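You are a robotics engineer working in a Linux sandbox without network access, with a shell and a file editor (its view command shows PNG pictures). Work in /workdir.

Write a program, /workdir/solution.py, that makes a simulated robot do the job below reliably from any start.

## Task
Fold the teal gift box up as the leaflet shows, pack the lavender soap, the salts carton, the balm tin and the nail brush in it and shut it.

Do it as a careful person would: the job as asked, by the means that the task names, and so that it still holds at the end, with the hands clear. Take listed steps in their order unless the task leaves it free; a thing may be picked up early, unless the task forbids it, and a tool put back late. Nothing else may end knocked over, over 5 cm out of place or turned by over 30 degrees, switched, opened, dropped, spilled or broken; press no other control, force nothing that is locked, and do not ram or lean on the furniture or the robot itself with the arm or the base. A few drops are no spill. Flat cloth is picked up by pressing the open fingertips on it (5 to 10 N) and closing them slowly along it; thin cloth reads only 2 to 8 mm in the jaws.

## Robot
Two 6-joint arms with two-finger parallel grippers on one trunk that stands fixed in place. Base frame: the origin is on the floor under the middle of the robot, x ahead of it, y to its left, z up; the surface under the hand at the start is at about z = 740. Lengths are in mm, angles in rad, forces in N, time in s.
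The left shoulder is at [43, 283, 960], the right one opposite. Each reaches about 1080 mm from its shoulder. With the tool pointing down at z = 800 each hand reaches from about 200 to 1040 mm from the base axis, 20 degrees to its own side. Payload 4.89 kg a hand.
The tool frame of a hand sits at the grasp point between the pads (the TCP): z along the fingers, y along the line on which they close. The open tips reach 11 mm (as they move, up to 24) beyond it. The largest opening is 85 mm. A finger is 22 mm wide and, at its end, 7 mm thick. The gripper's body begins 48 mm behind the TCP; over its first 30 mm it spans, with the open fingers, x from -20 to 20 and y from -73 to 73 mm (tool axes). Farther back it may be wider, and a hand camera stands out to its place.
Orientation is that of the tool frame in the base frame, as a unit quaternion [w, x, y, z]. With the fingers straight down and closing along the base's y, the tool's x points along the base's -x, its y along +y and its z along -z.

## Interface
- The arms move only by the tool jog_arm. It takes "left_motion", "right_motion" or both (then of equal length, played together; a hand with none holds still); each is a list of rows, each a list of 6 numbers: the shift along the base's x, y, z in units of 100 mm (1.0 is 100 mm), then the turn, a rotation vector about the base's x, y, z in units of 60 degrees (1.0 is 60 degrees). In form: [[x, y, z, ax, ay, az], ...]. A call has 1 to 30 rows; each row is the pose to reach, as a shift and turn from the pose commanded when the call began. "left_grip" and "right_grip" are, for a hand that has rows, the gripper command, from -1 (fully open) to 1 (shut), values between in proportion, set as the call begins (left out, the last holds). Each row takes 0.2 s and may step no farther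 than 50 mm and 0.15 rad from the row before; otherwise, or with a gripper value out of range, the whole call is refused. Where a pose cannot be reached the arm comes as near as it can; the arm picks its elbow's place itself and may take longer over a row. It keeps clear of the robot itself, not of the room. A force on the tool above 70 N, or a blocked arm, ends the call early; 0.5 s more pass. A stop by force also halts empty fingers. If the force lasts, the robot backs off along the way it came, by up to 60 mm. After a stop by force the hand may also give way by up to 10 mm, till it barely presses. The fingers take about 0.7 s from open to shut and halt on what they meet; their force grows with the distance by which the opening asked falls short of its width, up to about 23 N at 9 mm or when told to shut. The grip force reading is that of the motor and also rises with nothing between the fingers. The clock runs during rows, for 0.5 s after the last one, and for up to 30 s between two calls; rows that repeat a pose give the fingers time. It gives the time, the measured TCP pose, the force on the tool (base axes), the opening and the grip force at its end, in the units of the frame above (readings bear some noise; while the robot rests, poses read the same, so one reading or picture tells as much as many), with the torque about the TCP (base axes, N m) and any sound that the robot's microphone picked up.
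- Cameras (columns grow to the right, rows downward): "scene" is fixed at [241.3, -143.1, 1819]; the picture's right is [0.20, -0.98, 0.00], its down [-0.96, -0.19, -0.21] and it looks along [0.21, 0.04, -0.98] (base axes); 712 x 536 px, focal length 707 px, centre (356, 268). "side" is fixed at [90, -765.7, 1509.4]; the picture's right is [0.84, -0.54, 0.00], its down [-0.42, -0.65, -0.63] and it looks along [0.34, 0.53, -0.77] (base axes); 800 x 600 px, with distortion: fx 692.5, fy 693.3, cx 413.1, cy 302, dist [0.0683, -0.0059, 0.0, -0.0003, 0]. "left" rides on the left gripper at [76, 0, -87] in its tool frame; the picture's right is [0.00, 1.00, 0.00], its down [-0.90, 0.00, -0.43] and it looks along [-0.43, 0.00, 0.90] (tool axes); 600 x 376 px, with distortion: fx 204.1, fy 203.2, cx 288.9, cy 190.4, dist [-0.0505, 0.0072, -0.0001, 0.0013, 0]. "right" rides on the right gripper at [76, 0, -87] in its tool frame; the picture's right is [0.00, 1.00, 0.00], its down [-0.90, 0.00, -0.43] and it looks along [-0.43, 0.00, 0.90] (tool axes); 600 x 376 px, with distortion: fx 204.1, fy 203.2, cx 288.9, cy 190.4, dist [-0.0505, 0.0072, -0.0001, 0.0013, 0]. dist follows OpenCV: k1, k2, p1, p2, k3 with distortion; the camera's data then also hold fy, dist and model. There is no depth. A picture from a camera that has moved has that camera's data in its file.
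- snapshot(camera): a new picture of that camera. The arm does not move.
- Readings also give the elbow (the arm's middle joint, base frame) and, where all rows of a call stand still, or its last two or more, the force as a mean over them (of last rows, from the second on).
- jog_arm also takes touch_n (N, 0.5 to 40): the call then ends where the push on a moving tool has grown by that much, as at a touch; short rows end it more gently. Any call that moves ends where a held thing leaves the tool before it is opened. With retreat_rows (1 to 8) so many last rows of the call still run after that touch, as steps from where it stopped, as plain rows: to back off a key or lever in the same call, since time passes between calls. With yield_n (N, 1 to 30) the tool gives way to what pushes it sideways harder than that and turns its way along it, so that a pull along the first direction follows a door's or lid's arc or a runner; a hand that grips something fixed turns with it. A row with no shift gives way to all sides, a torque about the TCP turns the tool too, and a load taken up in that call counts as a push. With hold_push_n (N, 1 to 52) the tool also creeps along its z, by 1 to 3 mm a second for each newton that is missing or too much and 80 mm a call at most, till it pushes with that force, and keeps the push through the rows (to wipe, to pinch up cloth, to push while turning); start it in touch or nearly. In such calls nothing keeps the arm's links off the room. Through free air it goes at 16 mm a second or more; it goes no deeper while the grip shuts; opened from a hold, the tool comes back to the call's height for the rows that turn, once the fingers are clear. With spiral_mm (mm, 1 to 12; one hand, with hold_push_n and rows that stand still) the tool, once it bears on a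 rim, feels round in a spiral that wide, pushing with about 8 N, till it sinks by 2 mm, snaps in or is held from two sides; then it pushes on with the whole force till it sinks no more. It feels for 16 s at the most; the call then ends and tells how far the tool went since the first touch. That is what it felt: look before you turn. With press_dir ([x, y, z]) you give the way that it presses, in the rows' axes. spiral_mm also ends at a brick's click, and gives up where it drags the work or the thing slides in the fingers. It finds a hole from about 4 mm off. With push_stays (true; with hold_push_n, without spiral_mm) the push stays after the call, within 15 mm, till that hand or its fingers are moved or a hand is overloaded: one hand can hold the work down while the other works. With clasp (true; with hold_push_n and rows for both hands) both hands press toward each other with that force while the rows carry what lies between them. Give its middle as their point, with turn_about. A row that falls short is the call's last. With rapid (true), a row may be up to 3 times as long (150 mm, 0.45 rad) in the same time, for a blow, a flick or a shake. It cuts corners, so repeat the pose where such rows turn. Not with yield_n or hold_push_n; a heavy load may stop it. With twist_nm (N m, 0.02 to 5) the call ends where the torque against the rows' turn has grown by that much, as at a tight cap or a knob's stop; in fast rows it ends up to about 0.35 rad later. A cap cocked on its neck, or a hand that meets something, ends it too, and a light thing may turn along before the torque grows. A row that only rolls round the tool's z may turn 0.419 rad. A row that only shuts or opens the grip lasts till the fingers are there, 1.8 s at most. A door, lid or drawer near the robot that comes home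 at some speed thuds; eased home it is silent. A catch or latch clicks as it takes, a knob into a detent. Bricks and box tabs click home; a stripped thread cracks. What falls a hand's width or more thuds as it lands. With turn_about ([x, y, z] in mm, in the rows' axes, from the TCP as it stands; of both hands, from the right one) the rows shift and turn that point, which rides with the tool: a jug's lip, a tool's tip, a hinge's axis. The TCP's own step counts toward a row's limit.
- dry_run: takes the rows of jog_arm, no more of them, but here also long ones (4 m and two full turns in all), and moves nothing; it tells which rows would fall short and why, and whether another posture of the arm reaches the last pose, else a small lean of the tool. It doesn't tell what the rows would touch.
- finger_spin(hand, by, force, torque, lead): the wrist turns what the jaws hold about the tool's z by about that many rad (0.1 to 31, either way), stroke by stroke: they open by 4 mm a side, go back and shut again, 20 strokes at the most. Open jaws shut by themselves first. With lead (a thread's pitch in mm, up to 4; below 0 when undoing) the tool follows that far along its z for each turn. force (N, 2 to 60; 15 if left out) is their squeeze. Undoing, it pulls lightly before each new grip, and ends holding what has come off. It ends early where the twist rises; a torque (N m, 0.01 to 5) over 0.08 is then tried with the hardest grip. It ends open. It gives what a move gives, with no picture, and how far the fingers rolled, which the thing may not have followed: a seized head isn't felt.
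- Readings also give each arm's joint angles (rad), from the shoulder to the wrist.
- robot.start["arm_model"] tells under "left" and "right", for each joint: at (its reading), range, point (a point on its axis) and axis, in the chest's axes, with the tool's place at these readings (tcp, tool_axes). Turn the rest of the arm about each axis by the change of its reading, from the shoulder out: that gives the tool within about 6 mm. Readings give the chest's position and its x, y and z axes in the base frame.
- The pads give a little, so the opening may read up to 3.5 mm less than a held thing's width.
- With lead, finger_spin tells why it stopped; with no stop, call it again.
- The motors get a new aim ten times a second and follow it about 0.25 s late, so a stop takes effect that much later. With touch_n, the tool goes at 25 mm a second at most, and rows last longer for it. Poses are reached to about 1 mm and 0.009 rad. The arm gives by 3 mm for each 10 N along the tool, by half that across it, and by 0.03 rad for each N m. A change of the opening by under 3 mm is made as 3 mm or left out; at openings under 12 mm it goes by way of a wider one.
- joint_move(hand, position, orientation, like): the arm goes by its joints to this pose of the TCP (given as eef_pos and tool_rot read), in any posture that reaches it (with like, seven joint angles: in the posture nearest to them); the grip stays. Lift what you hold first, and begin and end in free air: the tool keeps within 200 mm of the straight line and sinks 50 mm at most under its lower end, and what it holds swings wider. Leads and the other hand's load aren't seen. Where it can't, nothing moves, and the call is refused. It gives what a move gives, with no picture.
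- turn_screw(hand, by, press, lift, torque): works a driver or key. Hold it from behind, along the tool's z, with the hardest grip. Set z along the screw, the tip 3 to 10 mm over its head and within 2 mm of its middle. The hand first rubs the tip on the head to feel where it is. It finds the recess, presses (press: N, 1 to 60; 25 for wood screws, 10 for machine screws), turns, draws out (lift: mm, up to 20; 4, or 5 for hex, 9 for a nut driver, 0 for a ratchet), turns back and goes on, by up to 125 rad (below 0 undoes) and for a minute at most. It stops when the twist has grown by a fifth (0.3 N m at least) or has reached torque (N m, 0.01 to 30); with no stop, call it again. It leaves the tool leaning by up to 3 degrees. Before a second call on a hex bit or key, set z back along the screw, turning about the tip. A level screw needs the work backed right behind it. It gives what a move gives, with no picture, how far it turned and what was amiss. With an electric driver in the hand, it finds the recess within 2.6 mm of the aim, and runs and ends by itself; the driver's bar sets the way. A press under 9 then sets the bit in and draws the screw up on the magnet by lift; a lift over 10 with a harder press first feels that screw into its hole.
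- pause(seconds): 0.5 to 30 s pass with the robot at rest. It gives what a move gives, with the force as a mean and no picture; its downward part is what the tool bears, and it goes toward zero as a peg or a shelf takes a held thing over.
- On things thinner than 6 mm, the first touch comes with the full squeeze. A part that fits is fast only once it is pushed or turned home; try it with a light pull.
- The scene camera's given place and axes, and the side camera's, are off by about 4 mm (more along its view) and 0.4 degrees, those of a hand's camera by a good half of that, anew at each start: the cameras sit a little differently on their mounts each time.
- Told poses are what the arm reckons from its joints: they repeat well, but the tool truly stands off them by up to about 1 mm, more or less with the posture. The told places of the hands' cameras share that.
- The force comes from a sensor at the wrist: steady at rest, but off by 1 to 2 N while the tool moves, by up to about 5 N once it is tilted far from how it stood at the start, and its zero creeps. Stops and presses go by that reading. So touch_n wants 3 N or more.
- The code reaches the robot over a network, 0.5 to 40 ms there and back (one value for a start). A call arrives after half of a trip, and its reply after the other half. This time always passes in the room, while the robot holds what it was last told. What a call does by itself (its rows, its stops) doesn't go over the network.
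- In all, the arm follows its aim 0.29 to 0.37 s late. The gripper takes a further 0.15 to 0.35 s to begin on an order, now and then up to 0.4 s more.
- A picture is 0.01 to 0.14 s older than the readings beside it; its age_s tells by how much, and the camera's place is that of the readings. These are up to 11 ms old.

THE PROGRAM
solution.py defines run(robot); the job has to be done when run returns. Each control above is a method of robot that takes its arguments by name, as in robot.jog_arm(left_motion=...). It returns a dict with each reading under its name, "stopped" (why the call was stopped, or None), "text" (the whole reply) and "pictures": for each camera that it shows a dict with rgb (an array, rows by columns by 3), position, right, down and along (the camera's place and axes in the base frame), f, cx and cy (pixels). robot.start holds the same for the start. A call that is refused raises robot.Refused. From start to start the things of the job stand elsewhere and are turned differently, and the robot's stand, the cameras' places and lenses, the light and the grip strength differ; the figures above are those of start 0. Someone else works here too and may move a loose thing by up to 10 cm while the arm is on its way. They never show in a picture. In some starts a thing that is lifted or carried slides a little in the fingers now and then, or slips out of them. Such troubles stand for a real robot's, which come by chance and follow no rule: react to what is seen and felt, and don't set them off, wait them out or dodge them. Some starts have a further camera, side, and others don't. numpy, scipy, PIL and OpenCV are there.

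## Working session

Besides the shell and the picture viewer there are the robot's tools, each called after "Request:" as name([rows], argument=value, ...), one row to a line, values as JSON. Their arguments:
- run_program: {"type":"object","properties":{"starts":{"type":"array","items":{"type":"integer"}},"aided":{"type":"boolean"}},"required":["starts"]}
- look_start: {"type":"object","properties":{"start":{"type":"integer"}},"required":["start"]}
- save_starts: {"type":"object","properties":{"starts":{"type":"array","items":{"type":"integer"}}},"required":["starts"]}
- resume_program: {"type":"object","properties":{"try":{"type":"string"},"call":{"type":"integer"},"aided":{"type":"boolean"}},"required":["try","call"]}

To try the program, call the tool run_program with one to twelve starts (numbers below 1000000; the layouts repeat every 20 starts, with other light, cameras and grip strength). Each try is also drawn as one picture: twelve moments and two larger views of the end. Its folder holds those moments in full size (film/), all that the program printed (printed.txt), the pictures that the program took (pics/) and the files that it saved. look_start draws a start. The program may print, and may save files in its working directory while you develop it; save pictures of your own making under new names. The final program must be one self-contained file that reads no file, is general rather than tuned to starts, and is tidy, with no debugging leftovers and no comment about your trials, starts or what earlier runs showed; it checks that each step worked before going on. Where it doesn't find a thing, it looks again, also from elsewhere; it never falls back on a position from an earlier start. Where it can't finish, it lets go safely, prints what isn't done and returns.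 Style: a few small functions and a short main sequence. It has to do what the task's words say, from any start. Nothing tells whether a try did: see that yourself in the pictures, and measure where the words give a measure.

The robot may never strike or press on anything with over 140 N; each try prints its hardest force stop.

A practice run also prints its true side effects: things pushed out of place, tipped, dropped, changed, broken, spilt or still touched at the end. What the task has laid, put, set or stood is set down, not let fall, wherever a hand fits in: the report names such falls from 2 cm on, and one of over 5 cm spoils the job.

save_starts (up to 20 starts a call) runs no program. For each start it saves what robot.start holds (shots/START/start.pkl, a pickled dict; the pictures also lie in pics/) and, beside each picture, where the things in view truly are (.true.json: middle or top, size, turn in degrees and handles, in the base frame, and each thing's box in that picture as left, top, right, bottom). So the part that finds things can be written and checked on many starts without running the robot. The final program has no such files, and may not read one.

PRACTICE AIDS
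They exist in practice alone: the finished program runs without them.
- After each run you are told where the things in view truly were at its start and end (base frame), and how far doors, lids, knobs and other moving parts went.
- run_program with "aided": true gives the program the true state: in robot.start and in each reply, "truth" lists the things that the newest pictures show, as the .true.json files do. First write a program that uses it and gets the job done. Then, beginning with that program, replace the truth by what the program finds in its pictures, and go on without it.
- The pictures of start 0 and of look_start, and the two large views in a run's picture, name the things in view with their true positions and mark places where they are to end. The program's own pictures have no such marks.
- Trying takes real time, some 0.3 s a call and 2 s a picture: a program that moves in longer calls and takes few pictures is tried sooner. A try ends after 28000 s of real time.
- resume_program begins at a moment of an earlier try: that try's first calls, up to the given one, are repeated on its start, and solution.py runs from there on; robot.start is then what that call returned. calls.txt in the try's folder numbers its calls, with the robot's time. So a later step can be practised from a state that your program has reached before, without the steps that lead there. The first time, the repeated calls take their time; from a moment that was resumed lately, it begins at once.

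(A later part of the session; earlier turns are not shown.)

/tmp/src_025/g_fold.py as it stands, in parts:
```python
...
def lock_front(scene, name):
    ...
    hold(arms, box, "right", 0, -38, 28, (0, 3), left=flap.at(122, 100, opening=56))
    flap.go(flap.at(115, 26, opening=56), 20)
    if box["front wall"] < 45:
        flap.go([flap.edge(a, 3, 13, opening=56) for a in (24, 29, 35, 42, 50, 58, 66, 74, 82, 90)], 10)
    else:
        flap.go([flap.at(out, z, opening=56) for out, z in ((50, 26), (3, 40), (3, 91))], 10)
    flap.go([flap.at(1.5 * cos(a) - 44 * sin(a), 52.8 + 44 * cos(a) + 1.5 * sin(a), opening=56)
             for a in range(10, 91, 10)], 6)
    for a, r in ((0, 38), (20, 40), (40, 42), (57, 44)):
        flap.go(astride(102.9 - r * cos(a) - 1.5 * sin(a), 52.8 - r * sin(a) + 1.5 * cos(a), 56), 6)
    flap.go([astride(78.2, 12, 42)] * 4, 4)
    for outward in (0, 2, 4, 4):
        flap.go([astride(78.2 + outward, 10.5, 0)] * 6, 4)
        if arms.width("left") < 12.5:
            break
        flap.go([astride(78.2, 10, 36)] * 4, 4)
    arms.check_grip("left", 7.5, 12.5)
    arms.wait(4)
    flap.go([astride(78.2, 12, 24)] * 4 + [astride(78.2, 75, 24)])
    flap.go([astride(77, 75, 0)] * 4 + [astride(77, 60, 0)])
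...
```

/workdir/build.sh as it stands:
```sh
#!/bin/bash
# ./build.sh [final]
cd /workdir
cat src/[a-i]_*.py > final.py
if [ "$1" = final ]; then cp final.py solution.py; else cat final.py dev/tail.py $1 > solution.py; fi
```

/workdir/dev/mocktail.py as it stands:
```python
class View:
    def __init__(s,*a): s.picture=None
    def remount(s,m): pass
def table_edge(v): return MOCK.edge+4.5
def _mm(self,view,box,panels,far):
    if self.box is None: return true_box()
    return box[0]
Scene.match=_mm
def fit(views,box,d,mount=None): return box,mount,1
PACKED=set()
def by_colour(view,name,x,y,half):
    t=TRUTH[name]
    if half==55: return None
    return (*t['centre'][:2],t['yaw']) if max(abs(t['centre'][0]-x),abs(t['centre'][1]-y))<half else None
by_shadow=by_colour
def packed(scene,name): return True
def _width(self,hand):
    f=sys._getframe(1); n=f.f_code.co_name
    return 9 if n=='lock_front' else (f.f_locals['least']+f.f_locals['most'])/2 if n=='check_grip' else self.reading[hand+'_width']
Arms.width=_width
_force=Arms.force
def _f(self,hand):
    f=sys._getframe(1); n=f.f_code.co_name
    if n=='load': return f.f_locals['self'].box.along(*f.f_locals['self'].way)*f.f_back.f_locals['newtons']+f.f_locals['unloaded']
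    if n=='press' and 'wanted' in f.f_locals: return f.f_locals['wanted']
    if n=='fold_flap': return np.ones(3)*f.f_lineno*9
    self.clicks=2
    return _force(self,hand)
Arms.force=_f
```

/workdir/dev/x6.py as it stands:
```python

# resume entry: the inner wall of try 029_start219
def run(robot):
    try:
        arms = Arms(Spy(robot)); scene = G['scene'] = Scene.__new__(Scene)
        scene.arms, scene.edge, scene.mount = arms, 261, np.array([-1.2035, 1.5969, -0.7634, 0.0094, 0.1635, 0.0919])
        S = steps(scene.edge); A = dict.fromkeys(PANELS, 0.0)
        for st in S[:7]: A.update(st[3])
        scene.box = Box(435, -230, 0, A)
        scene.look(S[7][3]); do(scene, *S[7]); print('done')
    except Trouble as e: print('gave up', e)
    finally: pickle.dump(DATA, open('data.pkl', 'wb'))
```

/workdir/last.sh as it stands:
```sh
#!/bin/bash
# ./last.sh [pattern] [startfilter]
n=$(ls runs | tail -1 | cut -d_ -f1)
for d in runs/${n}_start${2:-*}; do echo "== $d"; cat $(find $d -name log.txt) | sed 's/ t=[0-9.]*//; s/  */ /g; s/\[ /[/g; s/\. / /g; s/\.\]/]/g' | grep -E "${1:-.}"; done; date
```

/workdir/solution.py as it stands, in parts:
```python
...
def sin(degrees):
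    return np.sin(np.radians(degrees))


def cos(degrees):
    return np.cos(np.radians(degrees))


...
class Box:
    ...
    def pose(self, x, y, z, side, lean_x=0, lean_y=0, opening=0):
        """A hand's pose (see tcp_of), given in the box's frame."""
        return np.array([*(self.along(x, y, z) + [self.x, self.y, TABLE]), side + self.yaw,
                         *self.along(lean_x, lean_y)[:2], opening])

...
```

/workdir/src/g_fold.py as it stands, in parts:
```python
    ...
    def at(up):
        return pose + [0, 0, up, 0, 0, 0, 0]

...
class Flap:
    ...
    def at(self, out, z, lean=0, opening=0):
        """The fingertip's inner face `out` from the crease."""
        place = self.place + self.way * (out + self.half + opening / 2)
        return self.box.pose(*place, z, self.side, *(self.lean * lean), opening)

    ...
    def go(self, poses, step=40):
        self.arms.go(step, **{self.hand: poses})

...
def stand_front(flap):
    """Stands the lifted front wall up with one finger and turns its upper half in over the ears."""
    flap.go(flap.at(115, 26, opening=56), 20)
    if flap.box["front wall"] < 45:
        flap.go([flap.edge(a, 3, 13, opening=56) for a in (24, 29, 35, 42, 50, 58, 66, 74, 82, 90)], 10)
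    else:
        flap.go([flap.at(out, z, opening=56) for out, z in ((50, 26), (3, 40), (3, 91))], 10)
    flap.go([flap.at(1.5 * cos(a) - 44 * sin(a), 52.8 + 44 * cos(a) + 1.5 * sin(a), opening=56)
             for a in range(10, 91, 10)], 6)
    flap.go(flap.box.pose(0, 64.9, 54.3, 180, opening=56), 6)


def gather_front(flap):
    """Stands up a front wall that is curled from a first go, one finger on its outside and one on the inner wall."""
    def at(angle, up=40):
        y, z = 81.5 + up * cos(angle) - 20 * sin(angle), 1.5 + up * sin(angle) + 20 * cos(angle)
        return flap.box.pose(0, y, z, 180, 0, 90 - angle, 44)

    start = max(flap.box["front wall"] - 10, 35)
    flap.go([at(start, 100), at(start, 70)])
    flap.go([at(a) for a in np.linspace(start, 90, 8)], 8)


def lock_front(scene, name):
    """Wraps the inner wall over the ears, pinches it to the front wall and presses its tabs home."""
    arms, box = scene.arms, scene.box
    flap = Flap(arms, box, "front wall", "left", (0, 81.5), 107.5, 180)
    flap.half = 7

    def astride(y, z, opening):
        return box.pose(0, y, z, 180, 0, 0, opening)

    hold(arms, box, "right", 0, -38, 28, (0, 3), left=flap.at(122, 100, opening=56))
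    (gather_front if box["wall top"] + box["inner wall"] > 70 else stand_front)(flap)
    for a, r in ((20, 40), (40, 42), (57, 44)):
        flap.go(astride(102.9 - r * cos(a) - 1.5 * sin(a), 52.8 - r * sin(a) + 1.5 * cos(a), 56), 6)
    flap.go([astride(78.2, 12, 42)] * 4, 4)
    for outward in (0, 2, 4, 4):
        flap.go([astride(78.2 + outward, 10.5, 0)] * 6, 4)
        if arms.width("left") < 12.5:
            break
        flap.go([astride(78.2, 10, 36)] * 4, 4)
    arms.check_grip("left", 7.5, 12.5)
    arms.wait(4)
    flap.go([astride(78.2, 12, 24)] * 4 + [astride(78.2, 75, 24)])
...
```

```bash
cd /workdir && python3 - <<'E'
p='src/g_fold.py'; s=open(p).read()
s=s.replace("""    flap.go(flap.box.pose(0, 64.9, 54.3, 180, opening=56), 6)
""","""    for a, r in ((0, 38), (20, 40), (40, 42), (57, 44)):
        y, z = 102.9 - r * cos(a) - 1.5 * sin(a), 52.8 - r * sin(a) + 1.5 * cos(a)
        flap.go(flap.box.pose(0, y, z, 180, opening=56), 6)
""")
s=s.replace("""    for a, r in ((20, 40), (40, 42), (57, 44)):
        flap.go(astride(102.9 - r * cos(a) - 1.5 * sin(a), 52.8 - r * sin(a) + 1.5 * cos(a), 56), 6)
""","")
s=s.replace("""    start = max(flap.box["front wall"] - 10, 35)
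    flap.go([at(start, 100), at(start, 70)])
    flap.go([at(a) for a in np.linspace(start, 90, 8)], 8)
""","""    start = max(flap.box["front wall"] - 25, 35)
    flap.go([at(start, 100), at(start, 70)])
    flap.go([at(a) for a in np.linspace(start, 90, 8)] + [flap.box.pose(0, 67, 26, 180, opening=44)], 6)
""")
s=s.replace('''"""Stands the lifted front wall up with one finger and turns its upper half in over the ears."""''','''"""Stands the lifted front wall up with one finger and wraps the inner wall over the ears."""''')
s=s.replace('''"""Stands up a front wall that is curled from a first go, one finger on its outside and one on the inner wall."""''','''"""Does so for a front wall that is curled from a first go: one finger outside it, one on the inner wall."""''')
s=s.replace('''"""Wraps the inner wall over the ears, pinches it to the front wall and presses its tabs home."""''','''"""Folds the front wall up, pinches the inner wall to it and presses its tabs home."""''')
open(p,'w').write(s)
E
sed -n '/^def stand_front/,/^def raise_back/p' src/g_fold.py; ./build.sh dev/x6.py; python3 -m py_compile solution.py
```

```text
def stand_front(flap):
    """Stands the lifted front wall up with one finger and wraps the inner wall over the ears."""
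    flap.go(flap.at(115, 26, opening=56), 20)
    if flap.box["front wall"] < 45:
        flap.go([flap.edge(a, 3, 13, opening=56) for a in (24, 29, 35, 42, 50, 58, 66, 74, 82, 90)], 10)
    else:
        flap.go([flap.at(out, z, opening=56) for out, z in ((50, 26), (3, 40), (3, 91))], 10)
    flap.go([flap.at(1.5 * cos(a) - 44 * sin(a), 52.8 + 44 * cos(a) + 1.5 * sin(a), opening=56)
             for a in range(10, 91, 10)], 6)
    for a, r in ((0, 38), (20, 40), (40, 42), (57, 44)):
        y, z = 102.9 - r * cos(a) - 1.5 * sin(a), 52.8 - r * sin(a) + 1.5 * cos(a)
        flap.go(flap.box.pose(0, y, z, 180, opening=56), 6)


def gather_front(flap):
    """Does so for a front wall that is curled from a first go: one finger outside it, one on the inner wall."""
    def at(angle, up=40):
        y, z = 81.5 + up * cos(angle) - 20 * sin(angle), 1.5 + up * sin(angle) + 20 * cos(angle)
        return flap.box.pose(0, y, z, 180, 0, 90 - angle, 44)

    start = max(flap.box["front wall"] - 25, 35)
    flap.go([at(start, 100), at(start, 70)])
    flap.go([at(a) for a in np.linspace(start, 90, 8)] + [flap.box.pose(0, 67, 26, 180, opening=44)], 6)


def lock_front(scene, name):
    """Folds the front wall up, pinches the inner wall to it and presses its tabs home."""
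    arms, box = scene.arms, scene.box
    flap = Flap(arms, box, "front wall", "left", (0, 81.5), 107.5, 180)
    flap.half = 7

    def astride(y, z, opening):
        return box.pose(0, y, z, 180, 0, 0, opening)

    hold(arms, box, "right", 0, -38, 28, (0, 3), left=flap.at(122, 100, opening=56))
    (gather_front if box["wall top"] + box["inner wall"] > 70 else stand_front)(flap)
    flap.go([astride(78.2, 12, 42)] * 4, 4)
    for outward in (0, 2, 4, 4):
        flap.go([astride(78.2 + outward, 10.5, 0)] * 6, 4)
        if arms.width("left") < 12.5:
            break
        flap.go([astride(78.2, 10, 36)] * 4, 4)
    arms.check_grip("left", 7.5, 12.5)
    arms.wait(4)
    flap.go([astride(78.2, 12, 24)] * 4 + [astride(78.2, 75, 24)])
    flap.go([astride(77, 75, 0)] * 4 + [astride(77, 60, 0)])
    for z in (51, 47, 44):
        flap.go(astride(77, z, 0), 2)
        if arms.clicks >= 2:
            break
    flap.go(astride(77, 90, 0))
    if not arms.clicks:
        raise Trouble("its tabs did not click home")


def raise_back(scene, name):
```

Request:
resume_program(try="029_start219", call=190, aided=true)

```text
start 219: the program ran to its end; ended at 468 s after 19 calls; force stops 0; side effects: none; picture: runs/031_start219/film.png
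truly, at the start (base frame, mm): teal gift box middle [406.0, -95.0, 741.0], turned 163.0 degrees; lavender soap middle [480.0, 154.0, 750.0], turned -76.0 degrees; teal gift box inside top [406.0, -96.0, 743.0], turned 163.0 degrees; salts carton middle [496.0, 351.0, 750.0], turned 80.0 degrees; balm tin middle [376.0, 219.0, 749.0], turned 82.0 degrees; nail brush middle [388.0, 320.0, 750.0], turned -154.0 degrees; teal gift box left side middle [509.0, -125.0, 741.0], turned to -0.0 degrees (shut 90.0, open 0.0); teal gift box left front ear middle [539.0, -22.0, 741.0], turned to -0.0 degrees (shut 90.0, open 0.0); teal gift box left back ear middle [478.0, -227.0, 741.0], turned to 0.0 degrees (shut 90.0, open 0.0); teal gift box front wall middle [437.0, 8.0, 741.0], turned to -0.0 degrees (shut 90.0, open 0.0); boat leaflet middle [701.0, -340.0, 873.0], turned 90.0 degrees; teal gift box back wall middle [376.0, -197.0, 741.0], turned to -0.0 degrees (shut 90.0, open 0.0); gift box leaflet middle [699.0, 100.0, 873.0], turned -90.0 degrees; teal gift box wall top middle [445.0, 36.0, 741.0], turned to -0.0 degrees (shut 90.0, open 0.0); teal gift box inner wall middle [453.0, 63.0, 741.0], turned to -0.0 degrees (shut 90.0, open 0.0); teal gift box left lid wing middle [438.0, -326.0, 741.0], turned to 0.0 degrees (shut 90.0, open 0.0)
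truly, at the end (base frame, mm): teal gift box middle [434.0, -228.0, 742.0], turned -180.0 degrees; lavender soap middle [480.0, 154.0, 750.0], turned -76.0 degrees; teal gift box inside top [434.0, -230.0, 743.0], turned -180.0 degrees; salts carton middle [496.0, 351.0, 750.0], turned 80.0 degrees; balm tin middle [376.0, 219.0, 749.0], turned 82.0 degrees; nail brush middle [388.0, 320.0, 750.0], turned -154.0 degrees; teal gift box left back ear middle [487.0, -307.0, 767.0], turned to 89.7 degrees (shut 90.0, open 0.0); teal gift box left side middle [516.0, -228.0, 767.0], turned to 89.0 degrees (shut 90.0, open 0.0); teal gift box wall top middle [434.0, -150.0, 793.0], turned to 80.6 degrees (shut 90.0, open 0.0); teal gift box right back ear middle [381.0, -307.0, 767.0], turned to 89.4 degrees (shut 90.0, open 0.0); teal gift box left front ear middle [486.0, -150.0, 768.0], turned to 89.6 degrees (shut 90.0, open 0.0); teal gift box back wall middle [434.0, -336.0, 742.0], turned to 0.2 degrees (shut 90.0, open 0.0); teal gift box inner wall middle [434.0, -154.0, 768.0], turned to 98.5 degrees (shut 90.0, open 0.0); teal gift box right side middle [352.0, -228.0, 767.0], turned to 89.9 degrees (shut 90.0, open 0.0); teal gift box front wall middle [434.0, -147.0, 767.0], turned to 89.5 degrees (shut 90.0, open 0.0); teal gift box right front ear middle [381.0, -150.0, 767.0], turned to 89.6 degrees (shut 90.0, open 0.0)
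truly, parts that move: teal gift box left side turns from 90 (shut) to 0 (open) degrees: -0 at the start, -0 to 153.4 on the way, 89 at the end; teal gift box left front ear turns from 90 (shut) to 0 (open) degrees: -0 at the start, -53.7 to 154.2 on the way, 89.6 at the end; teal gift box left back ear turns from 90 (shut) to 0 (open) degrees: 0 at the start, -53.6 to 153.8 on the way, 89.7 at the end; teal gift box front wall turns from 90 (shut) to 0 (open) degrees: -0 at the start, -0 to 90.5 on the way, 89.5 at the end; teal gift box back wall turns from 90 (shut) to 0 (open) degrees: -0 at the start, -0.4 to 0.9 on the way, 0.2 at the end; teal gift box wall top turns from 90 (shut) to 0 (open) degrees: -0 at the start, -0.1 to 98.2 on the way, 80.6 at the end; teal gift box inner wall turns from 90 (shut) to 0 (open) degrees: -0 at the start, -1.2 to 110.7 on the way, 98.5 at the end; teal gift box left lid wing turns from 90 (shut) to 0 (open) degrees: 0 at the start, 0 to 0.1 on the way, 0.1 at the end
done
```

```bash
cd /workdir
for s in 108 109 200 213; do ./last.sh >/dev/null 2>&1; sed 's/ t=[0-9.]*//; s/  */ /g; s/\[ /[/g' runs/029_start$s/log.txt | grep -B5 -A3 -E "SAY The (lav|balm|salts)" | grep -vE "^LOOK|^ !#" | cut -c1-150; echo; done; grep -h "SAY The" runs/02[1-4]_*/log.txt | grep -E "soap|salts|tin|brush" | cut -c1-75 | sed 's/row [0-9]*/row/; s/[0-9]* mm//' | sort | uniq -c | sort -rn; grep -hE "^(FIND|INBOX)" runs/02[1-49]_*/log.txt | grep -oE "(lavender|salts|balm|nail).*" | awk '{n=$1; t=$NF; gsub(/\)/,"",t); if (t+0>10) print n,t}' | sort | uniq -c
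```

```text
 [pack:831] #280 l:26,222,40 F1,0,0 w38
 [let_go:441] #281 l:26,222,110 F0,0,0 w38
 [let_go:441] #282 r:6,-320,265 F0,0,1
SAY The lavender soap is not done yet: stopped in row 15 (left hand): the held thing left the tool; the commanded pose is now the measured one.
INBOX lavender soap None err None ('true', array([25.4, 240.6]), 10.0, 0)
FIND lavender soap [25.3 239.1 0. ] err [-0.1 -1.5 0. ] ('true', array([25.4, 240.6]), 10.0, 0)
 [pack:824] #290 l:25,239,45 F0,0,0 w64

 [pack:831] #306 l:31,84,77 F0,0,0 w35
 [let_go:441] #307 l:30,84,110 F0,0,-1 w35
 [let_go:441] #308 r:3,-318,264 F1,0,0
SAY The balm tin is not done yet: stopped in row 20 (left hand): the held thing left the tool; the commanded pose is now the measured one.
INBOX balm tin None err None ('true', array([38.2, 221.6]), 9.0, 180)
FIND balm tin [39. 223.8 90. ] err [0.9 2.2 -70. ] ('true', array([38.2, 221.6]), 9.0, 180)
 [pack:824] #316 l:39,224,45 F0,0,-1 w62

 [pack:831] #256 l:29,110,78 F0,-1,0 w38
 [let_go:441] #257 r:11,-322,265 F0,0,0
 [let_go:441] #258 l:30,110,110 F-1,1,0 w38
SAY The lavender soap is not done yet: stopped in row 21 (left hand): the held thing left the tool; the commanded pose is now the measured one.
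INBOX lavender soap None err None ('true', array([29.8, 153.3]), 10.0, 0)
FIND lavender soap [29.4 153.8 90. ] err [-0.4 0.5 2. ] ('true', array([29.8, 153.3]), 10.0, 0)
 [pack:824] #266 l:29,154,45 F-1,1,1 w64

 [pack:827] #283 l:78,435,6 F1,-1,0 w34
 [let_go:441] #284 l:78,435,109 F0,-1,0 w34
 [let_go:441] #285 r:51,-319,264 F0,1,0
INBOX salts carton None err None ('true', array([114. , 525.4]), 10.0, 0)
SAY The salts carton is not done yet: the fingers shut to 34 mm.
INBOX salts carton None err None ('true', array([114. , 525.4]), 10.0, 0)
FIND salts carton [113.2 525.4 91.9] err [-0.8 -0.1 -0.1] ('true', array([114. , 525.4]), 10.0, 0)
 [pack:824] #299 l:114,525,44 F0,0,0 w60

     10 SAY The balm tin is not done yet: the balm tin was not seen.
      4 SAY The balm tin is not done yet: forced.
      3 SAY The balm tin is not done yet: stopped in row (left hand): the held t
      3 SAY The balm tin is not done yet: it stood on its rim.
      2 SAY The salts carton is not done yet: the fingers shut to .
      2 SAY The salts carton is not done yet: it lay too close to the box.
      2 SAY The salts carton is not done yet: forced.
      2 SAY The lavender soap is not done yet: stopped in row (left hand): the h
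      2 SAY The balm tin is not done yet: the fingers shut to .
      1 SAY The salts carton is not done yet: stopped in row (left hand): the he
      1 SAY The nail brush is not done yet: the fingers shut to .
      1 SAY The lavender soap is not done yet: the fingers shut to .
      1 SAY The lavender soap is not done yet: stopped in row (left hand): the he
      1 SAY The lavender soap is not done yet: a finger came down on it.
     19 balm 180
     18 balm 86
      4 balm 87
```

```bash
cd /workdir && ./build.sh && export OMP_NUM_THREADS=1; (WARN=20 python3 dev/mock.py 0,10 > /tmp/m1.txt 2>&1 &  WARN=20 python3 dev/mock.py 7,2 > /tmp/m2.txt 2>&1; wait); cat /tmp/m1.txt /tmp/m2.txt | grep -v "far side prise" | cut -c1-160; ./build.sh final; cmp final.py solution.py && wc -l solution.py && awk 'length>120' solution.py | wc -l; grep -nE "truth|open\(|pickle" solution.py; rm -rf /tmp/src_032; cp -r src /tmp/src_032; cp final.py /tmp/final_032.py
```

```text
The box is folded, packed and shut.
--- start 0 edge 305 calls 269 time 560.0
The box is folded, packed and shut.
--- start 10 edge 205 calls 276 time 567.6
The box is folded, packed and shut.
--- start 7 edge 255 calls 284 time 580.6
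  lavender soap pack:842 #210 l-boat 8 body
  lavender soap pack:842 #210 l-gift 15 finger
The box is folded, packed and shut.
--- start 2 edge 355 calls 273 time 568.0
  lavender soap pack:842 #203 l-boat 16 body
975 solution.py
0
```

Request:
run_program(starts=[112,113,114,115,116,117,118,119,120,121,122,123])

```text
start 112: the program ran to its end; ended at 768 s after 351 calls; force stops 1, the hardest at 70 N; side effects: none; picture: runs/032_start112/film.png
truly, at the start (base frame, mm): teal gift box middle [332.0, -205.0, 741.0], turned 175.0 degrees; lavender soap middle [485.0, 184.0, 750.0], turned -102.0 degrees; teal gift box inside top [332.0, -206.0, 743.0], turned 175.0 degrees; salts carton middle [384.0, 204.0, 750.0], turned 163.0 degrees; balm tin middle [277.0, 190.0, 749.0], turned 50.0 degrees; nail brush middle [439.0, 45.0, 750.0], turned 36.0 degrees; gift box leaflet middle [656.0, 26.0, 873.0], turned -90.0 degrees; teal gift box left side middle [439.0, -214.0, 741.0], turned to -0.0 degrees (shut 90.0, open 0.0); boat leaflet middle [651.0, -440.0, 873.0], turned 90.0 degrees; teal gift box left front ear middle [447.0, -106.0, 741.0], turned to -0.0 degrees (shut 90.0, open 0.0); teal gift box left back ear middle [430.0, -320.0, 741.0], turned to 0.0 degrees (shut 90.0, open 0.0); teal gift box front wall middle [341.0, -98.0, 741.0], turned to -0.0 degrees (shut 90.0, open 0.0); teal gift box back wall middle [323.0, -312.0, 741.0], turned to -0.0 degrees (shut 90.0, open 0.0); teal gift box left lid wing middle [411.0, -424.0, 741.0], turned to 0.0 degrees (shut 90.0, open 0.0); teal gift box wall top middle [343.0, -69.0, 741.0], turned to -0.0 degrees (shut 90.0, open 0.0); boat hull middle [855.0, -220.0, 764.0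], turned 90.0 degrees
truly, at the end (base frame, mm): teal gift box middle [377.0, -130.0, 741.0], turned 179.0 degrees; lavender soap middle [406.0, -113.0, 753.0], turned -91.0 degrees; teal gift box inside top [377.0, -132.0, 743.0], turned 179.0 degrees; salts carton middle [343.0, -107.0, 753.0], turned 179.0 degrees; nail brush middle [344.0, -168.0, 753.0], turned -1.0 degrees; teal gift box lid middle [377.0, -138.0, 793.0], turned to 92.2 degrees (shut 90.0, open 0.0); teal gift box left lid wing middle [452.0, -135.0, 773.0], turned to 94.0 degrees (shut 90.0, open 0.0); teal gift box left back ear middle [429.0, -210.0, 767.0], turned to 89.4 degrees (shut 90.0, open 0.0); teal gift box back wall middle [375.0, -213.0, 767.0], turned to 87.5 degrees (shut 90.0, open 0.0); teal gift box left side middle [458.0, -132.0, 767.0], turned to 89.5 degrees (shut 90.0, open 0.0); teal gift box wall top middle [378.0, -52.0, 793.0], turned to 82.2 degrees (shut 90.0, open 0.0); teal gift box right back ear middle [322.0, -208.0, 767.0], turned to 89.4 degrees (shut 90.0, open 0.0); teal gift box right lid wing middle [301.0, -133.0, 773.0], turned to 93.8 degrees (shut 90.0, open 0.0); teal gift box lid flap middle [378.0, -60.0, 772.0], turned to 87.5 degrees (shut 90.0, open 0.0); teal gift box left front ear middle [430.0, -53.0, 767.0], turned to 89.6 degrees (shut 90.0, open 0.0); teal gift box inner wall middle [378.0, -56.0, 768.0], turned to 96.9 degrees (shut 90.0, open 0.0)
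truly, parts that move: teal gift box left side turns from 90 (shut) to 0 (open) degrees: -0 at the start, -0 to 153.5 on the way, 89.5 at the end; teal gift box left front ear turns from 90 (shut) to 0 (open) degrees: -0 at the start, -54 to 153.7 on the way, 89.6 at the end; teal gift box left back ear turns from 90 (shut) to 0 (open) degrees: 0 at the start, -53.9 to 153.3 on the way, 89.4 at the end; teal gift box front wall turns from 90 (shut) to 0 (open) degrees: -0 at the start, -0 to 90.5 on the way, 89.5 at the end; teal gift box back wall turns from 90 (shut) to 0 (open) degrees: -0 at the start, -1.2 to 87.5 on the way, 87.5 at the end; teal gift box left lid wing turns from 90 (shut) to 0 (open) degrees: 0 at the start, 0 to 160.7 on the way, 94 at the end; teal gift box wall top turns from 90 (shut) to 0 (open) degrees: -0 at the start, -0.1 to 98.1 on the way, 82.2 at the end; teal gift box inner wall turns from 90 (shut) to 0 (open) degrees: -0 at the start, -1.6 to 108.7 on the way, 96.9 at the end
The nail brush is not done yet: stopped in row 7 (left hand): the held thing left the tool; the commanded pose is now the measured one.
The box is folded, packed and shut.

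start 113: the program ran to its end; ended at 754 s after 328 calls; force stops 0; side effects: none; picture: runs/032_start113/film.png
truly, at the start (base frame, mm): teal gift box middle [391.0, -23.0, 741.0], turned -175.0 degrees; lavender soap middle [476.0, 197.0, 750.0], turned -134.0 degrees; teal gift box inside top [391.0, -24.0, 743.0], turned -175.0 degrees; salts carton middle [462.0, 302.0, 750.0], turned -86.0 degrees; balm tin middle [390.0, 239.0, 749.0], turned -56.0 degrees; nail brush middle [277.0, 216.0, 750.0], turned -21.0 degrees; gift box leaflet middle [662.0, 115.0, 873.0], turned -90.0 degrees; teal gift box left side middle [498.0, -12.0, 741.0], turned to -0.0 degrees (shut 90.0, open 0.0); teal gift box left back ear middle [508.0, -119.0, 741.0], turned to 0.0 degrees (shut 90.0, open 0.0); teal gift box left front ear middle [487.0, 95.0, 741.0], turned to -0.0 degrees (shut 90.0, open 0.0); teal gift box back wall middle [401.0, -129.0, 741.0], turned to -0.0 degrees (shut 90.0, open 0.0); teal gift box left lid wing middle [507.0, -225.0, 741.0], turned to 0.0 degrees (shut 90.0, open 0.0); teal gift box front wall middle [381.0, 84.0, 741.0], turned to -0.0 degrees (shut 90.0, open 0.0); teal gift box wall top middle [378.0, 113.0, 741.0], turned to -0.0 degrees (shut 90.0, open 0.0); teal gift box inner wall middle [375.0, 141.0, 741.0], turned to -0.0 degrees (shut 90.0, open 0.0); teal gift box lid middle [411.0, -231.0, 741.0], turned to 0.0 degrees (shut 90.0, open 0.0)
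truly, at the end (base frame, mm): teal gift box middle [373.0, -132.0, 741.0], turned 179.0 degrees; lavender soap middle [402.0, -116.0, 753.0], turned 89.0 degrees; teal gift box inside top [373.0, -133.0, 743.0], turned 179.0 degrees; salts carton middle [340.0, -110.0, 753.0], turned -1.0 degrees; balm tin middle [404.0, -177.0, 753.0], turned -147.0 degrees; nail brush middle [340.0, -171.0, 753.0], turned -1.0 degrees; teal gift box lid middle [373.0, -139.0, 792.0], turned to 92.4 degrees (shut 90.0, open 0.0); teal gift box left lid wing middle [449.0, -136.0, 773.0], turned to 92.4 degrees (shut 90.0, open 0.0); teal gift box left back ear middle [425.0, -210.0, 767.0], turned to 89.5 degrees (shut 90.0, open 0.0); teal gift box back wall middle [372.0, -214.0, 767.0], turned to 87.5 degrees (shut 90.0, open 0.0); teal gift box left side middle [455.0, -132.0, 767.0], turned to 89.9 degrees (shut 90.0, open 0.0); teal gift box wall top middle [374.0, -53.0, 793.0], turned to 81.8 degrees (shut 90.0, open 0.0); teal gift box right back ear middle [319.0, -209.0, 767.0], turned to 89.4 degrees (shut 90.0, open 0.0); teal gift box right lid wing middle [297.0, -135.0, 773.0], turned to 93.3 degrees (shut 90.0, open 0.0); teal gift box lid flap middle [374.0, -61.0, 772.0], turned to 87.3 degrees (shut 90.0, open 0.0); teal gift box left front ear middle [426.0, -54.0, 767.0], turned to 89.6 degrees (shut 90.0, open 0.0)
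truly, parts that move: teal gift box left side turns from 90 (shut) to 0 (open) degrees: -0 at the start, -0 to 155.4 on the way, 89.9 at the end; teal gift box left back ear turns from 90 (shut) to 0 (open) degrees: 0 at the start, -60.3 to 153.9 on the way, 89.5 at the end; teal gift box left front ear turns from 90 (shut) to 0 (open) degrees: -0 at the start, -60.4 to 154.3 on the way, 89.6 at the end; teal gift box back wall turns from 90 (shut) to 0 (open) degrees: -0 at the start, -1.3 to 87.5 on the way, 87.5 at the end; teal gift box left lid wing turns from 90 (shut) to 0 (open) degrees: 0 at the start, 0 to 158.1 on the way, 92.4 at the end; teal gift box front wall turns from 90 (shut) to 0 (open) degrees: -0 at the start, -0 to 90.5 on the way, 89.5 at the end; teal gift box wall top turns from 90 (shut) to 0 (open) degrees: -0 at the start, -0.1 to 98.2 on the way, 81.8 at the end; teal gift box inner wall turns from 90 (shut) to 0 (open) degrees: -0 at the start, -0.5 to 110.1 on the way, 97.4 at the end
The box is folded, packed and shut.

start 114: the program ran to its end; ended at 729 s after 333 calls; force stops 1, the hardest at 70 N; side effects: none; picture: runs/032_start114/film.png
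truly, at the start (base frame, mm): teal gift box middle [404.0, -120.0, 741.0], turned -170.0 degrees; lavender soap middle [519.0, 376.0, 750.0], turned 165.0 degrees; teal gift box inside top [404.0, -122.0, 743.0], turned -170.0 degrees; salts carton middle [519.0, 217.0, 750.0], turned 150.0 degrees; balm tin middle [329.0, 146.0, 749.0], turned 128.0 degrees; nail brush middle [412.0, 331.0, 750.0], turned 102.0 degrees; teal gift box left side middle [509.0, -101.0, 741.0], turned to -0.0 degrees (shut 90.0, open 0.0); teal gift box left back ear middle [528.0, -207.0, 741.0], turned to 0.0 degrees (shut 90.0, open 0.0); teal gift box left front ear middle [490.0, 4.0, 741.0], turned to -0.0 degrees (shut 90.0, open 0.0); teal gift box back wall middle [423.0, -226.0, 741.0], turned to -0.0 degrees (shut 90.0, open 0.0); teal gift box front wall middle [385.0, -15.0, 741.0], turned to -0.0 degrees (shut 90.0, open 0.0); teal gift box wall top middle [380.0, 14.0, 741.0], turned to -0.0 degrees (shut 90.0, open 0.0); teal gift box left lid wing middle [537.0, -312.0, 741.0], turned to 0.0 degrees (shut 90.0, open 0.0); boat leaflet middle [701.0, -340.0, 873.0], turned 90.0 degrees; teal gift box inner wall middle [375.0, 42.0, 741.0], turned to -0.0 degrees (shut 90.0, open 0.0); teal gift box lid middle [441.0, -326.0, 741.0], turned to 0.0 degrees (shut 90.0, open 0.0)
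truly, at the end (base frame, mm): teal gift box middle [427.0, -127.0, 741.0], turned 180.0 degrees; lavender soap middle [456.0, -111.0, 753.0], turned 90.0 degrees; teal gift box inside top [427.0, -129.0, 743.0], turned 180.0 degrees; salts carton middle [392.0, -104.0, 753.0], turned 179.0 degrees; balm tin middle [457.0, -170.0, 753.0], turned 37.0 degrees; nail brush middle [393.0, -165.0, 753.0], turned 180.0 degrees; teal gift box lid middle [427.0, -134.0, 793.0], turned to 92.2 degrees (shut 90.0, open 0.0); teal gift box left lid wing middle [502.0, -131.0, 773.0], turned to 93.3 degrees (shut 90.0, open 0.0); teal gift box left back ear middle [479.0, -206.0, 767.0], turned to 89.4 degrees (shut 90.0, open 0.0); teal gift box back wall middle [426.0, -210.0, 767.0], turned to 87.5 degrees (shut 90.0, open 0.0); teal gift box left side middle [508.0, -127.0, 767.0], turned to 89.5 degrees (shut 90.0, open 0.0); teal gift box wall top middle [427.0, -48.0, 793.0], turned to 82.7 degrees (shut 90.0, open 0.0); teal gift box right back ear middle [373.0, -205.0, 767.0], turned to 89.4 degrees (shut 90.0, open 0.0); teal gift box right lid wing middle [351.0, -130.0, 773.0], turned to 93.2 degrees (shut 90.0, open 0.0); teal gift box lid flap middle [427.0, -57.0, 772.0], turned to 87.5 degrees (shut 90.0, open 0.0); teal gift box left front ear middle [479.0, -49.0, 767.0], turned to 89.6 degrees (shut 90.0, open 0.0)
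truly, parts that move: teal gift box left side turns from 90 (shut) to 0 (open) degrees: -0 at the start, -0 to 152.4 on the way, 89.5 at the end; teal gift box left back ear turns from 90 (shut) to 0 (open) degrees: 0 at the start, -50.1 to 153.8 on the way, 89.4 at the end; teal gift box left front ear turns from 90 (shut) to 0 (open) degrees: -0 at the start, -50.1 to 153.9 on the way, 89.6 at the end; teal gift box back wall turns from 90 (shut) to 0 (open) degrees: -0 at the start, -1.3 to 87.5 on the way, 87.5 at the end; teal gift box front wall turns from 90 (shut) to 0 (open) degrees: -0 at the start, -0 to 90.5 on the way, 89.5 at the end; teal gift box wall top turns from 90 (shut) to 0 (open) degrees: -0 at the start, -0.1 to 98.1 on the way, 82.7 at the end; teal gift box left lid wing turns from 90 (shut) to 0 (open) degrees: 0 at the start, 0 to 159.7 on the way, 93.3 at the end; teal gift box inner wall turns from 90 (shut) to 0 (open) degrees: -0 at the start, -0.5 to 109.7 on the way, 96.5 at the end
The box is folded, packed and shut.

start 115: the program ran to its end; ended at 756 s after 353 calls; force stops 0; side effects: none; picture: runs/032_start115/film.png
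truly, at the start (base frame, mm): teal gift box middle [346.0, -56.0, 741.0], turned -173.0 degrees; lavender soap middle [496.0, 111.0, 750.0], turned 88.0 degrees; teal gift box inside top [346.0, -58.0, 743.0], turned -173.0 degrees; salts carton middle [417.0, 284.0, 750.0], turned -128.0 degrees; balm tin middle [306.0, 247.0, 749.0], turned 39.0 degrees; nail brush middle [475.0, 206.0, 750.0], turned 168.0 degrees; gift box leaflet middle [657.0, 124.0, 873.0], turned -89.0 degrees; teal gift box left side middle [452.0, -43.0, 741.0], turned to -0.0 degrees (shut 90.0, open 0.0); teal gift box left back ear middle [465.0, -149.0, 741.0], turned to 0.0 degrees (shut 90.0, open 0.0); teal gift box left front ear middle [439.0, 64.0, 741.0], turned to -0.0 degrees (shut 90.0, open 0.0); teal gift box left lid wing middle [467.0, -255.0, 741.0], turned to 0.0 degrees (shut 90.0, open 0.0); teal gift box back wall middle [358.0, -162.0, 741.0], turned to -0.0 degrees (shut 90.0, open 0.0); boat leaflet middle [651.0, -340.0, 873.0], turned 90.0 degrees; teal gift box front wall middle [333.0, 51.0, 741.0], turned to -0.0 degrees (shut 90.0, open 0.0); teal gift box wall top middle [330.0, 79.0, 741.0], turned to -0.0 degrees (shut 90.0, open 0.0); teal gift box inner wall middle [326.0, 108.0, 741.0], turned to 0.0 degrees (shut 90.0, open 0.0)
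truly, at the end (base frame, mm): teal gift box middle [376.0, -134.0, 741.0], turned -180.0 degrees; lavender soap middle [404.0, -116.0, 753.0], turned 90.0 degrees; teal gift box inside top [376.0, -136.0, 743.0], turned -180.0 degrees; salts carton middle [343.0, -111.0, 753.0], turned -180.0 degrees; balm tin middle [404.0, -178.0, 753.0], turned -52.0 degrees; nail brush middle [345.0, -172.0, 753.0], turned 180.0 degrees; teal gift box lid middle [376.0, -142.0, 798.0], turned to 88.9 degrees (shut 90.0, open 0.0); teal gift box left lid wing middle [452.0, -137.0, 778.0], turned to 93.7 degrees (shut 90.0, open 0.0); teal gift box left back ear middle [429.0, -212.0, 767.0], turned to 89.4 degrees (shut 90.0, open 0.0); teal gift box back wall middle [376.0, -217.0, 767.0], turned to 87.2 degrees (shut 90.0, open 0.0); teal gift box left side middle [458.0, -134.0, 767.0], turned to 89.6 degrees (shut 90.0, open 0.0); teal gift box wall top middle [376.0, -56.0, 793.0], turned to 82.4 degrees (shut 90.0, open 0.0); teal gift box lid flap middle [376.0, -64.0, 782.0], turned to 89.9 degrees (shut 90.0, open 0.0); teal gift box right back ear middle [323.0, -213.0, 767.0], turned to 89.4 degrees (shut 90.0, open 0.0); teal gift box right lid wing middle [299.0, -137.0, 778.0], turned to 91.3 degrees (shut 90.0, open 0.0); teal gift box inner wall middle [376.0, -59.0, 768.0], turned to 96.7 degrees (shut 90.0, open 0.0)
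truly, parts that move: teal gift box left side turns from 90 (shut) to 0 (open) degrees: -0 at the start, -0 to 155.4 on the way, 89.6 at the end; teal gift box left back ear turns from 90 (shut) to 0 (open) degrees: 0 at the start, -60.6 to 152.9 on the way, 89.4 at the end; teal gift box left front ear turns from 90 (shut) to 0 (open) degrees: -0 at the start, -60.7 to 154.1 on the way, 89.6 at the end; teal gift box left lid wing turns from 90 (shut) to 0 (open) degrees: 0 at the start, 0 to 160.2 on the way, 93.7 at the end; teal gift box back wall turns from 90 (shut) to 0 (open) degrees: -0 at the start, -2.2 to 87.2 on the way, 87.2 at the end; teal gift box front wall turns from 90 (shut) to 0 (open) degrees: -0 at the start, -0 to 90.5 on the way, 89.5 at the end; teal gift box wall top turns from 90 (shut) to 0 (open) degrees: -0 at the start, -0 to 98.2 on the way, 82.4 at the end; teal gift box inner wall turns from 90 (shut) to 0 (open) degrees: 0 at the start, -0.8 to 109.9 on the way, 96.7 at the end
The salts carton is not done yet: stopped in row 16 (left hand): the held thing left the tool; the commanded pose is now the measured one.
The box is folded, packed and shut.

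start 116: the program ran to its end; ended at 768 s after 350 calls; force stops 1, the hardest at 70 N; side effects: none; picture: runs/032_start116/film.png
truly, at the start (base frame, mm): teal gift box middle [378.0, -41.0, 741.0], turned -175.0 degrees; lavender soap middle [327.0, 318.0, 750.0], turned 83.0 degrees; teal gift box inside top [378.0, -42.0, 743.0], turned -175.0 degrees; salts carton middle [468.0, 180.0, 750.0], turned -2.0 degrees; balm tin middle [385.0, 217.0, 749.0], turned 23.0 degrees; nail brush middle [296.0, 178.0, 750.0], turned 107.0 degrees; teal gift box left side middle [485.0, -32.0, 741.0], turned to -0.0 degrees (shut 90.0, open 0.0); teal gift box left back ear middle [494.0, -138.0, 741.0], turned to 0.0 degrees (shut 90.0, open 0.0); teal gift box left front ear middle [476.0, 76.0, 741.0], turned to -0.0 degrees (shut 90.0, open 0.0); gift box leaflet middle [681.0, 190.0, 873.0], turned -82.0 degrees; teal gift box back wall middle [388.0, -148.0, 741.0], turned to -0.0 degrees (shut 90.0, open 0.0); teal gift box left lid wing middle [493.0, -244.0, 741.0], turned to 0.0 degrees (shut 90.0, open 0.0); teal gift box front wall middle [369.0, 66.0, 741.0], turned to -0.0 degrees (shut 90.0, open 0.0); teal gift box wall top middle [367.0, 95.0, 741.0], turned to -0.0 degrees (shut 90.0, open 0.0); teal gift box lid middle [396.0, -249.0, 741.0], turned to 0.0 degrees (shut 90.0, open 0.0); boat leaflet middle [701.0, -340.0, 873.0], turned 90.0 degrees
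truly, at the end (base frame, mm): teal gift box middle [426.0, -128.0, 741.0], turned 179.0 degrees; lavender soap middle [455.0, -110.0, 753.0], turned 89.0 degrees; teal gift box inside top [426.0, -129.0, 743.0], turned 179.0 degrees; salts carton middle [393.0, -104.0, 753.0], turned -1.0 degrees; balm tin middle [455.0, -172.0, 753.0], turned -68.0 degrees; nail brush middle [394.0, -164.0, 753.0], turned 179.0 degrees; teal gift box lid middle [426.0, -135.0, 793.0], turned to 92.1 degrees (shut 90.0, open 0.0); teal gift box left lid wing middle [502.0, -132.0, 773.0], turned to 93.6 degrees (shut 90.0, open 0.0); teal gift box left back ear middle [478.0, -207.0, 767.0], turned to 89.5 degrees (shut 90.0, open 0.0); teal gift box back wall middle [425.0, -210.0, 767.0], turned to 87.5 degrees (shut 90.0, open 0.0); teal gift box left side middle [507.0, -129.0, 767.0], turned to 89.9 degrees (shut 90.0, open 0.0); teal gift box wall top middle [427.0, -49.0, 793.0], turned to 82.8 degrees (shut 90.0, open 0.0); teal gift box right back ear middle [372.0, -205.0, 767.0], turned to 89.4 degrees (shut 90.0, open 0.0); teal gift box right lid wing middle [350.0, -130.0, 773.0], turned to 93.1 degrees (shut 90.0, open 0.0); teal gift box lid flap middle [427.0, -57.0, 772.0], turned to 87.5 degrees (shut 90.0, open 0.0); teal gift box left front ear middle [479.0, -50.0, 767.0], turned to 89.6 degrees (shut 90.0, open 0.0)
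truly, parts that move: teal gift box left side turns from 90 (shut) to 0 (open) degrees: -0 at the start, -0 to 155.2 on the way, 89.9 at the end; teal gift box left back ear turns from 90 (shut) to 0 (open) degrees: 0 at the start, -59.9 to 153.7 on the way, 89.5 at the end; teal gift box left front ear turns from 90 (shut) to 0 (open) degrees: -0 at the start, -59.9 to 153.9 on the way, 89.6 at the end; teal gift box back wall turns from 90 (shut) to 0 (open) degrees: -0 at the start, -2.2 to 87.5 on the way, 87.5 at the end; teal gift box left lid wing turns from 90 (shut) to 0 (open) degrees: 0 at the start, 0 to 160.2 on the way, 93.6 at the end; teal gift box front wall turns from 90 (shut) to 0 (open) degrees: -0 at the start, -0 to 90.5 on the way, 89.5 at the end; teal gift box wall top turns from 90 (shut) to 0 (open) degrees: -0 at the start, -0.1 to 98.2 on the way, 82.8 at the end; teal gift box lid turns from 90 (shut) to 0 (open) degrees: 0 at the start, -0.3 to 92.4 on the way, 92.1 at the end
The lavender soap is not done yet: the fingers shut to 38 mm.
The box is folded, packed and shut.

start 117: the program ran to its end; ended at 811 s after 364 calls; force stops 0; side effects: none; picture: runs/032_start117/film.png
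truly, at the start (base frame, mm): teal gift box middle [351.0, -148.0, 741.0], turned -164.0 degrees; lavender soap middle [339.0, 117.0, 750.0], turned -151.0 degrees; teal gift box inside top [352.0, -149.0, 743.0], turned -164.0 degrees; salts carton middle [446.0, 160.0, 750.0], turned 105.0 degrees; balm tin middle [388.0, 238.0, 749.0], turned 101.0 degrees; nail brush middle [286.0, 241.0, 750.0], turned -84.0 degrees; gift box leaflet middle [662.0, 94.0, 873.0], turned -91.0 degrees; teal gift box left side middle [454.0, -119.0, 741.0], turned to -0.0 degrees (shut 90.0, open 0.0); teal gift box left front ear middle [425.0, -15.0, 741.0], turned to -0.0 degrees (shut 90.0, open 0.0); teal gift box left back ear middle [483.0, -221.0, 741.0], turned to 0.0 degrees (shut 90.0, open 0.0); teal gift box front wall middle [322.0, -44.0, 741.0], turned to -0.0 degrees (shut 90.0, open 0.0); teal gift box wall top middle [314.0, -17.0, 741.0], turned to -0.0 degrees (shut 90.0, open 0.0); teal gift box back wall middle [381.0, -251.0, 741.0], turned to -0.0 degrees (shut 90.0, open 0.0); teal gift box left lid wing middle [502.0, -326.0, 741.0], turned to 0.0 degrees (shut 90.0, open 0.0); teal gift box inner wall middle [307.0, 11.0, 741.0], turned to -0.0 degrees (shut 90.0, open 0.0); boat leaflet middle [651.0, -390.0, 873.0], turned 90.0 degrees
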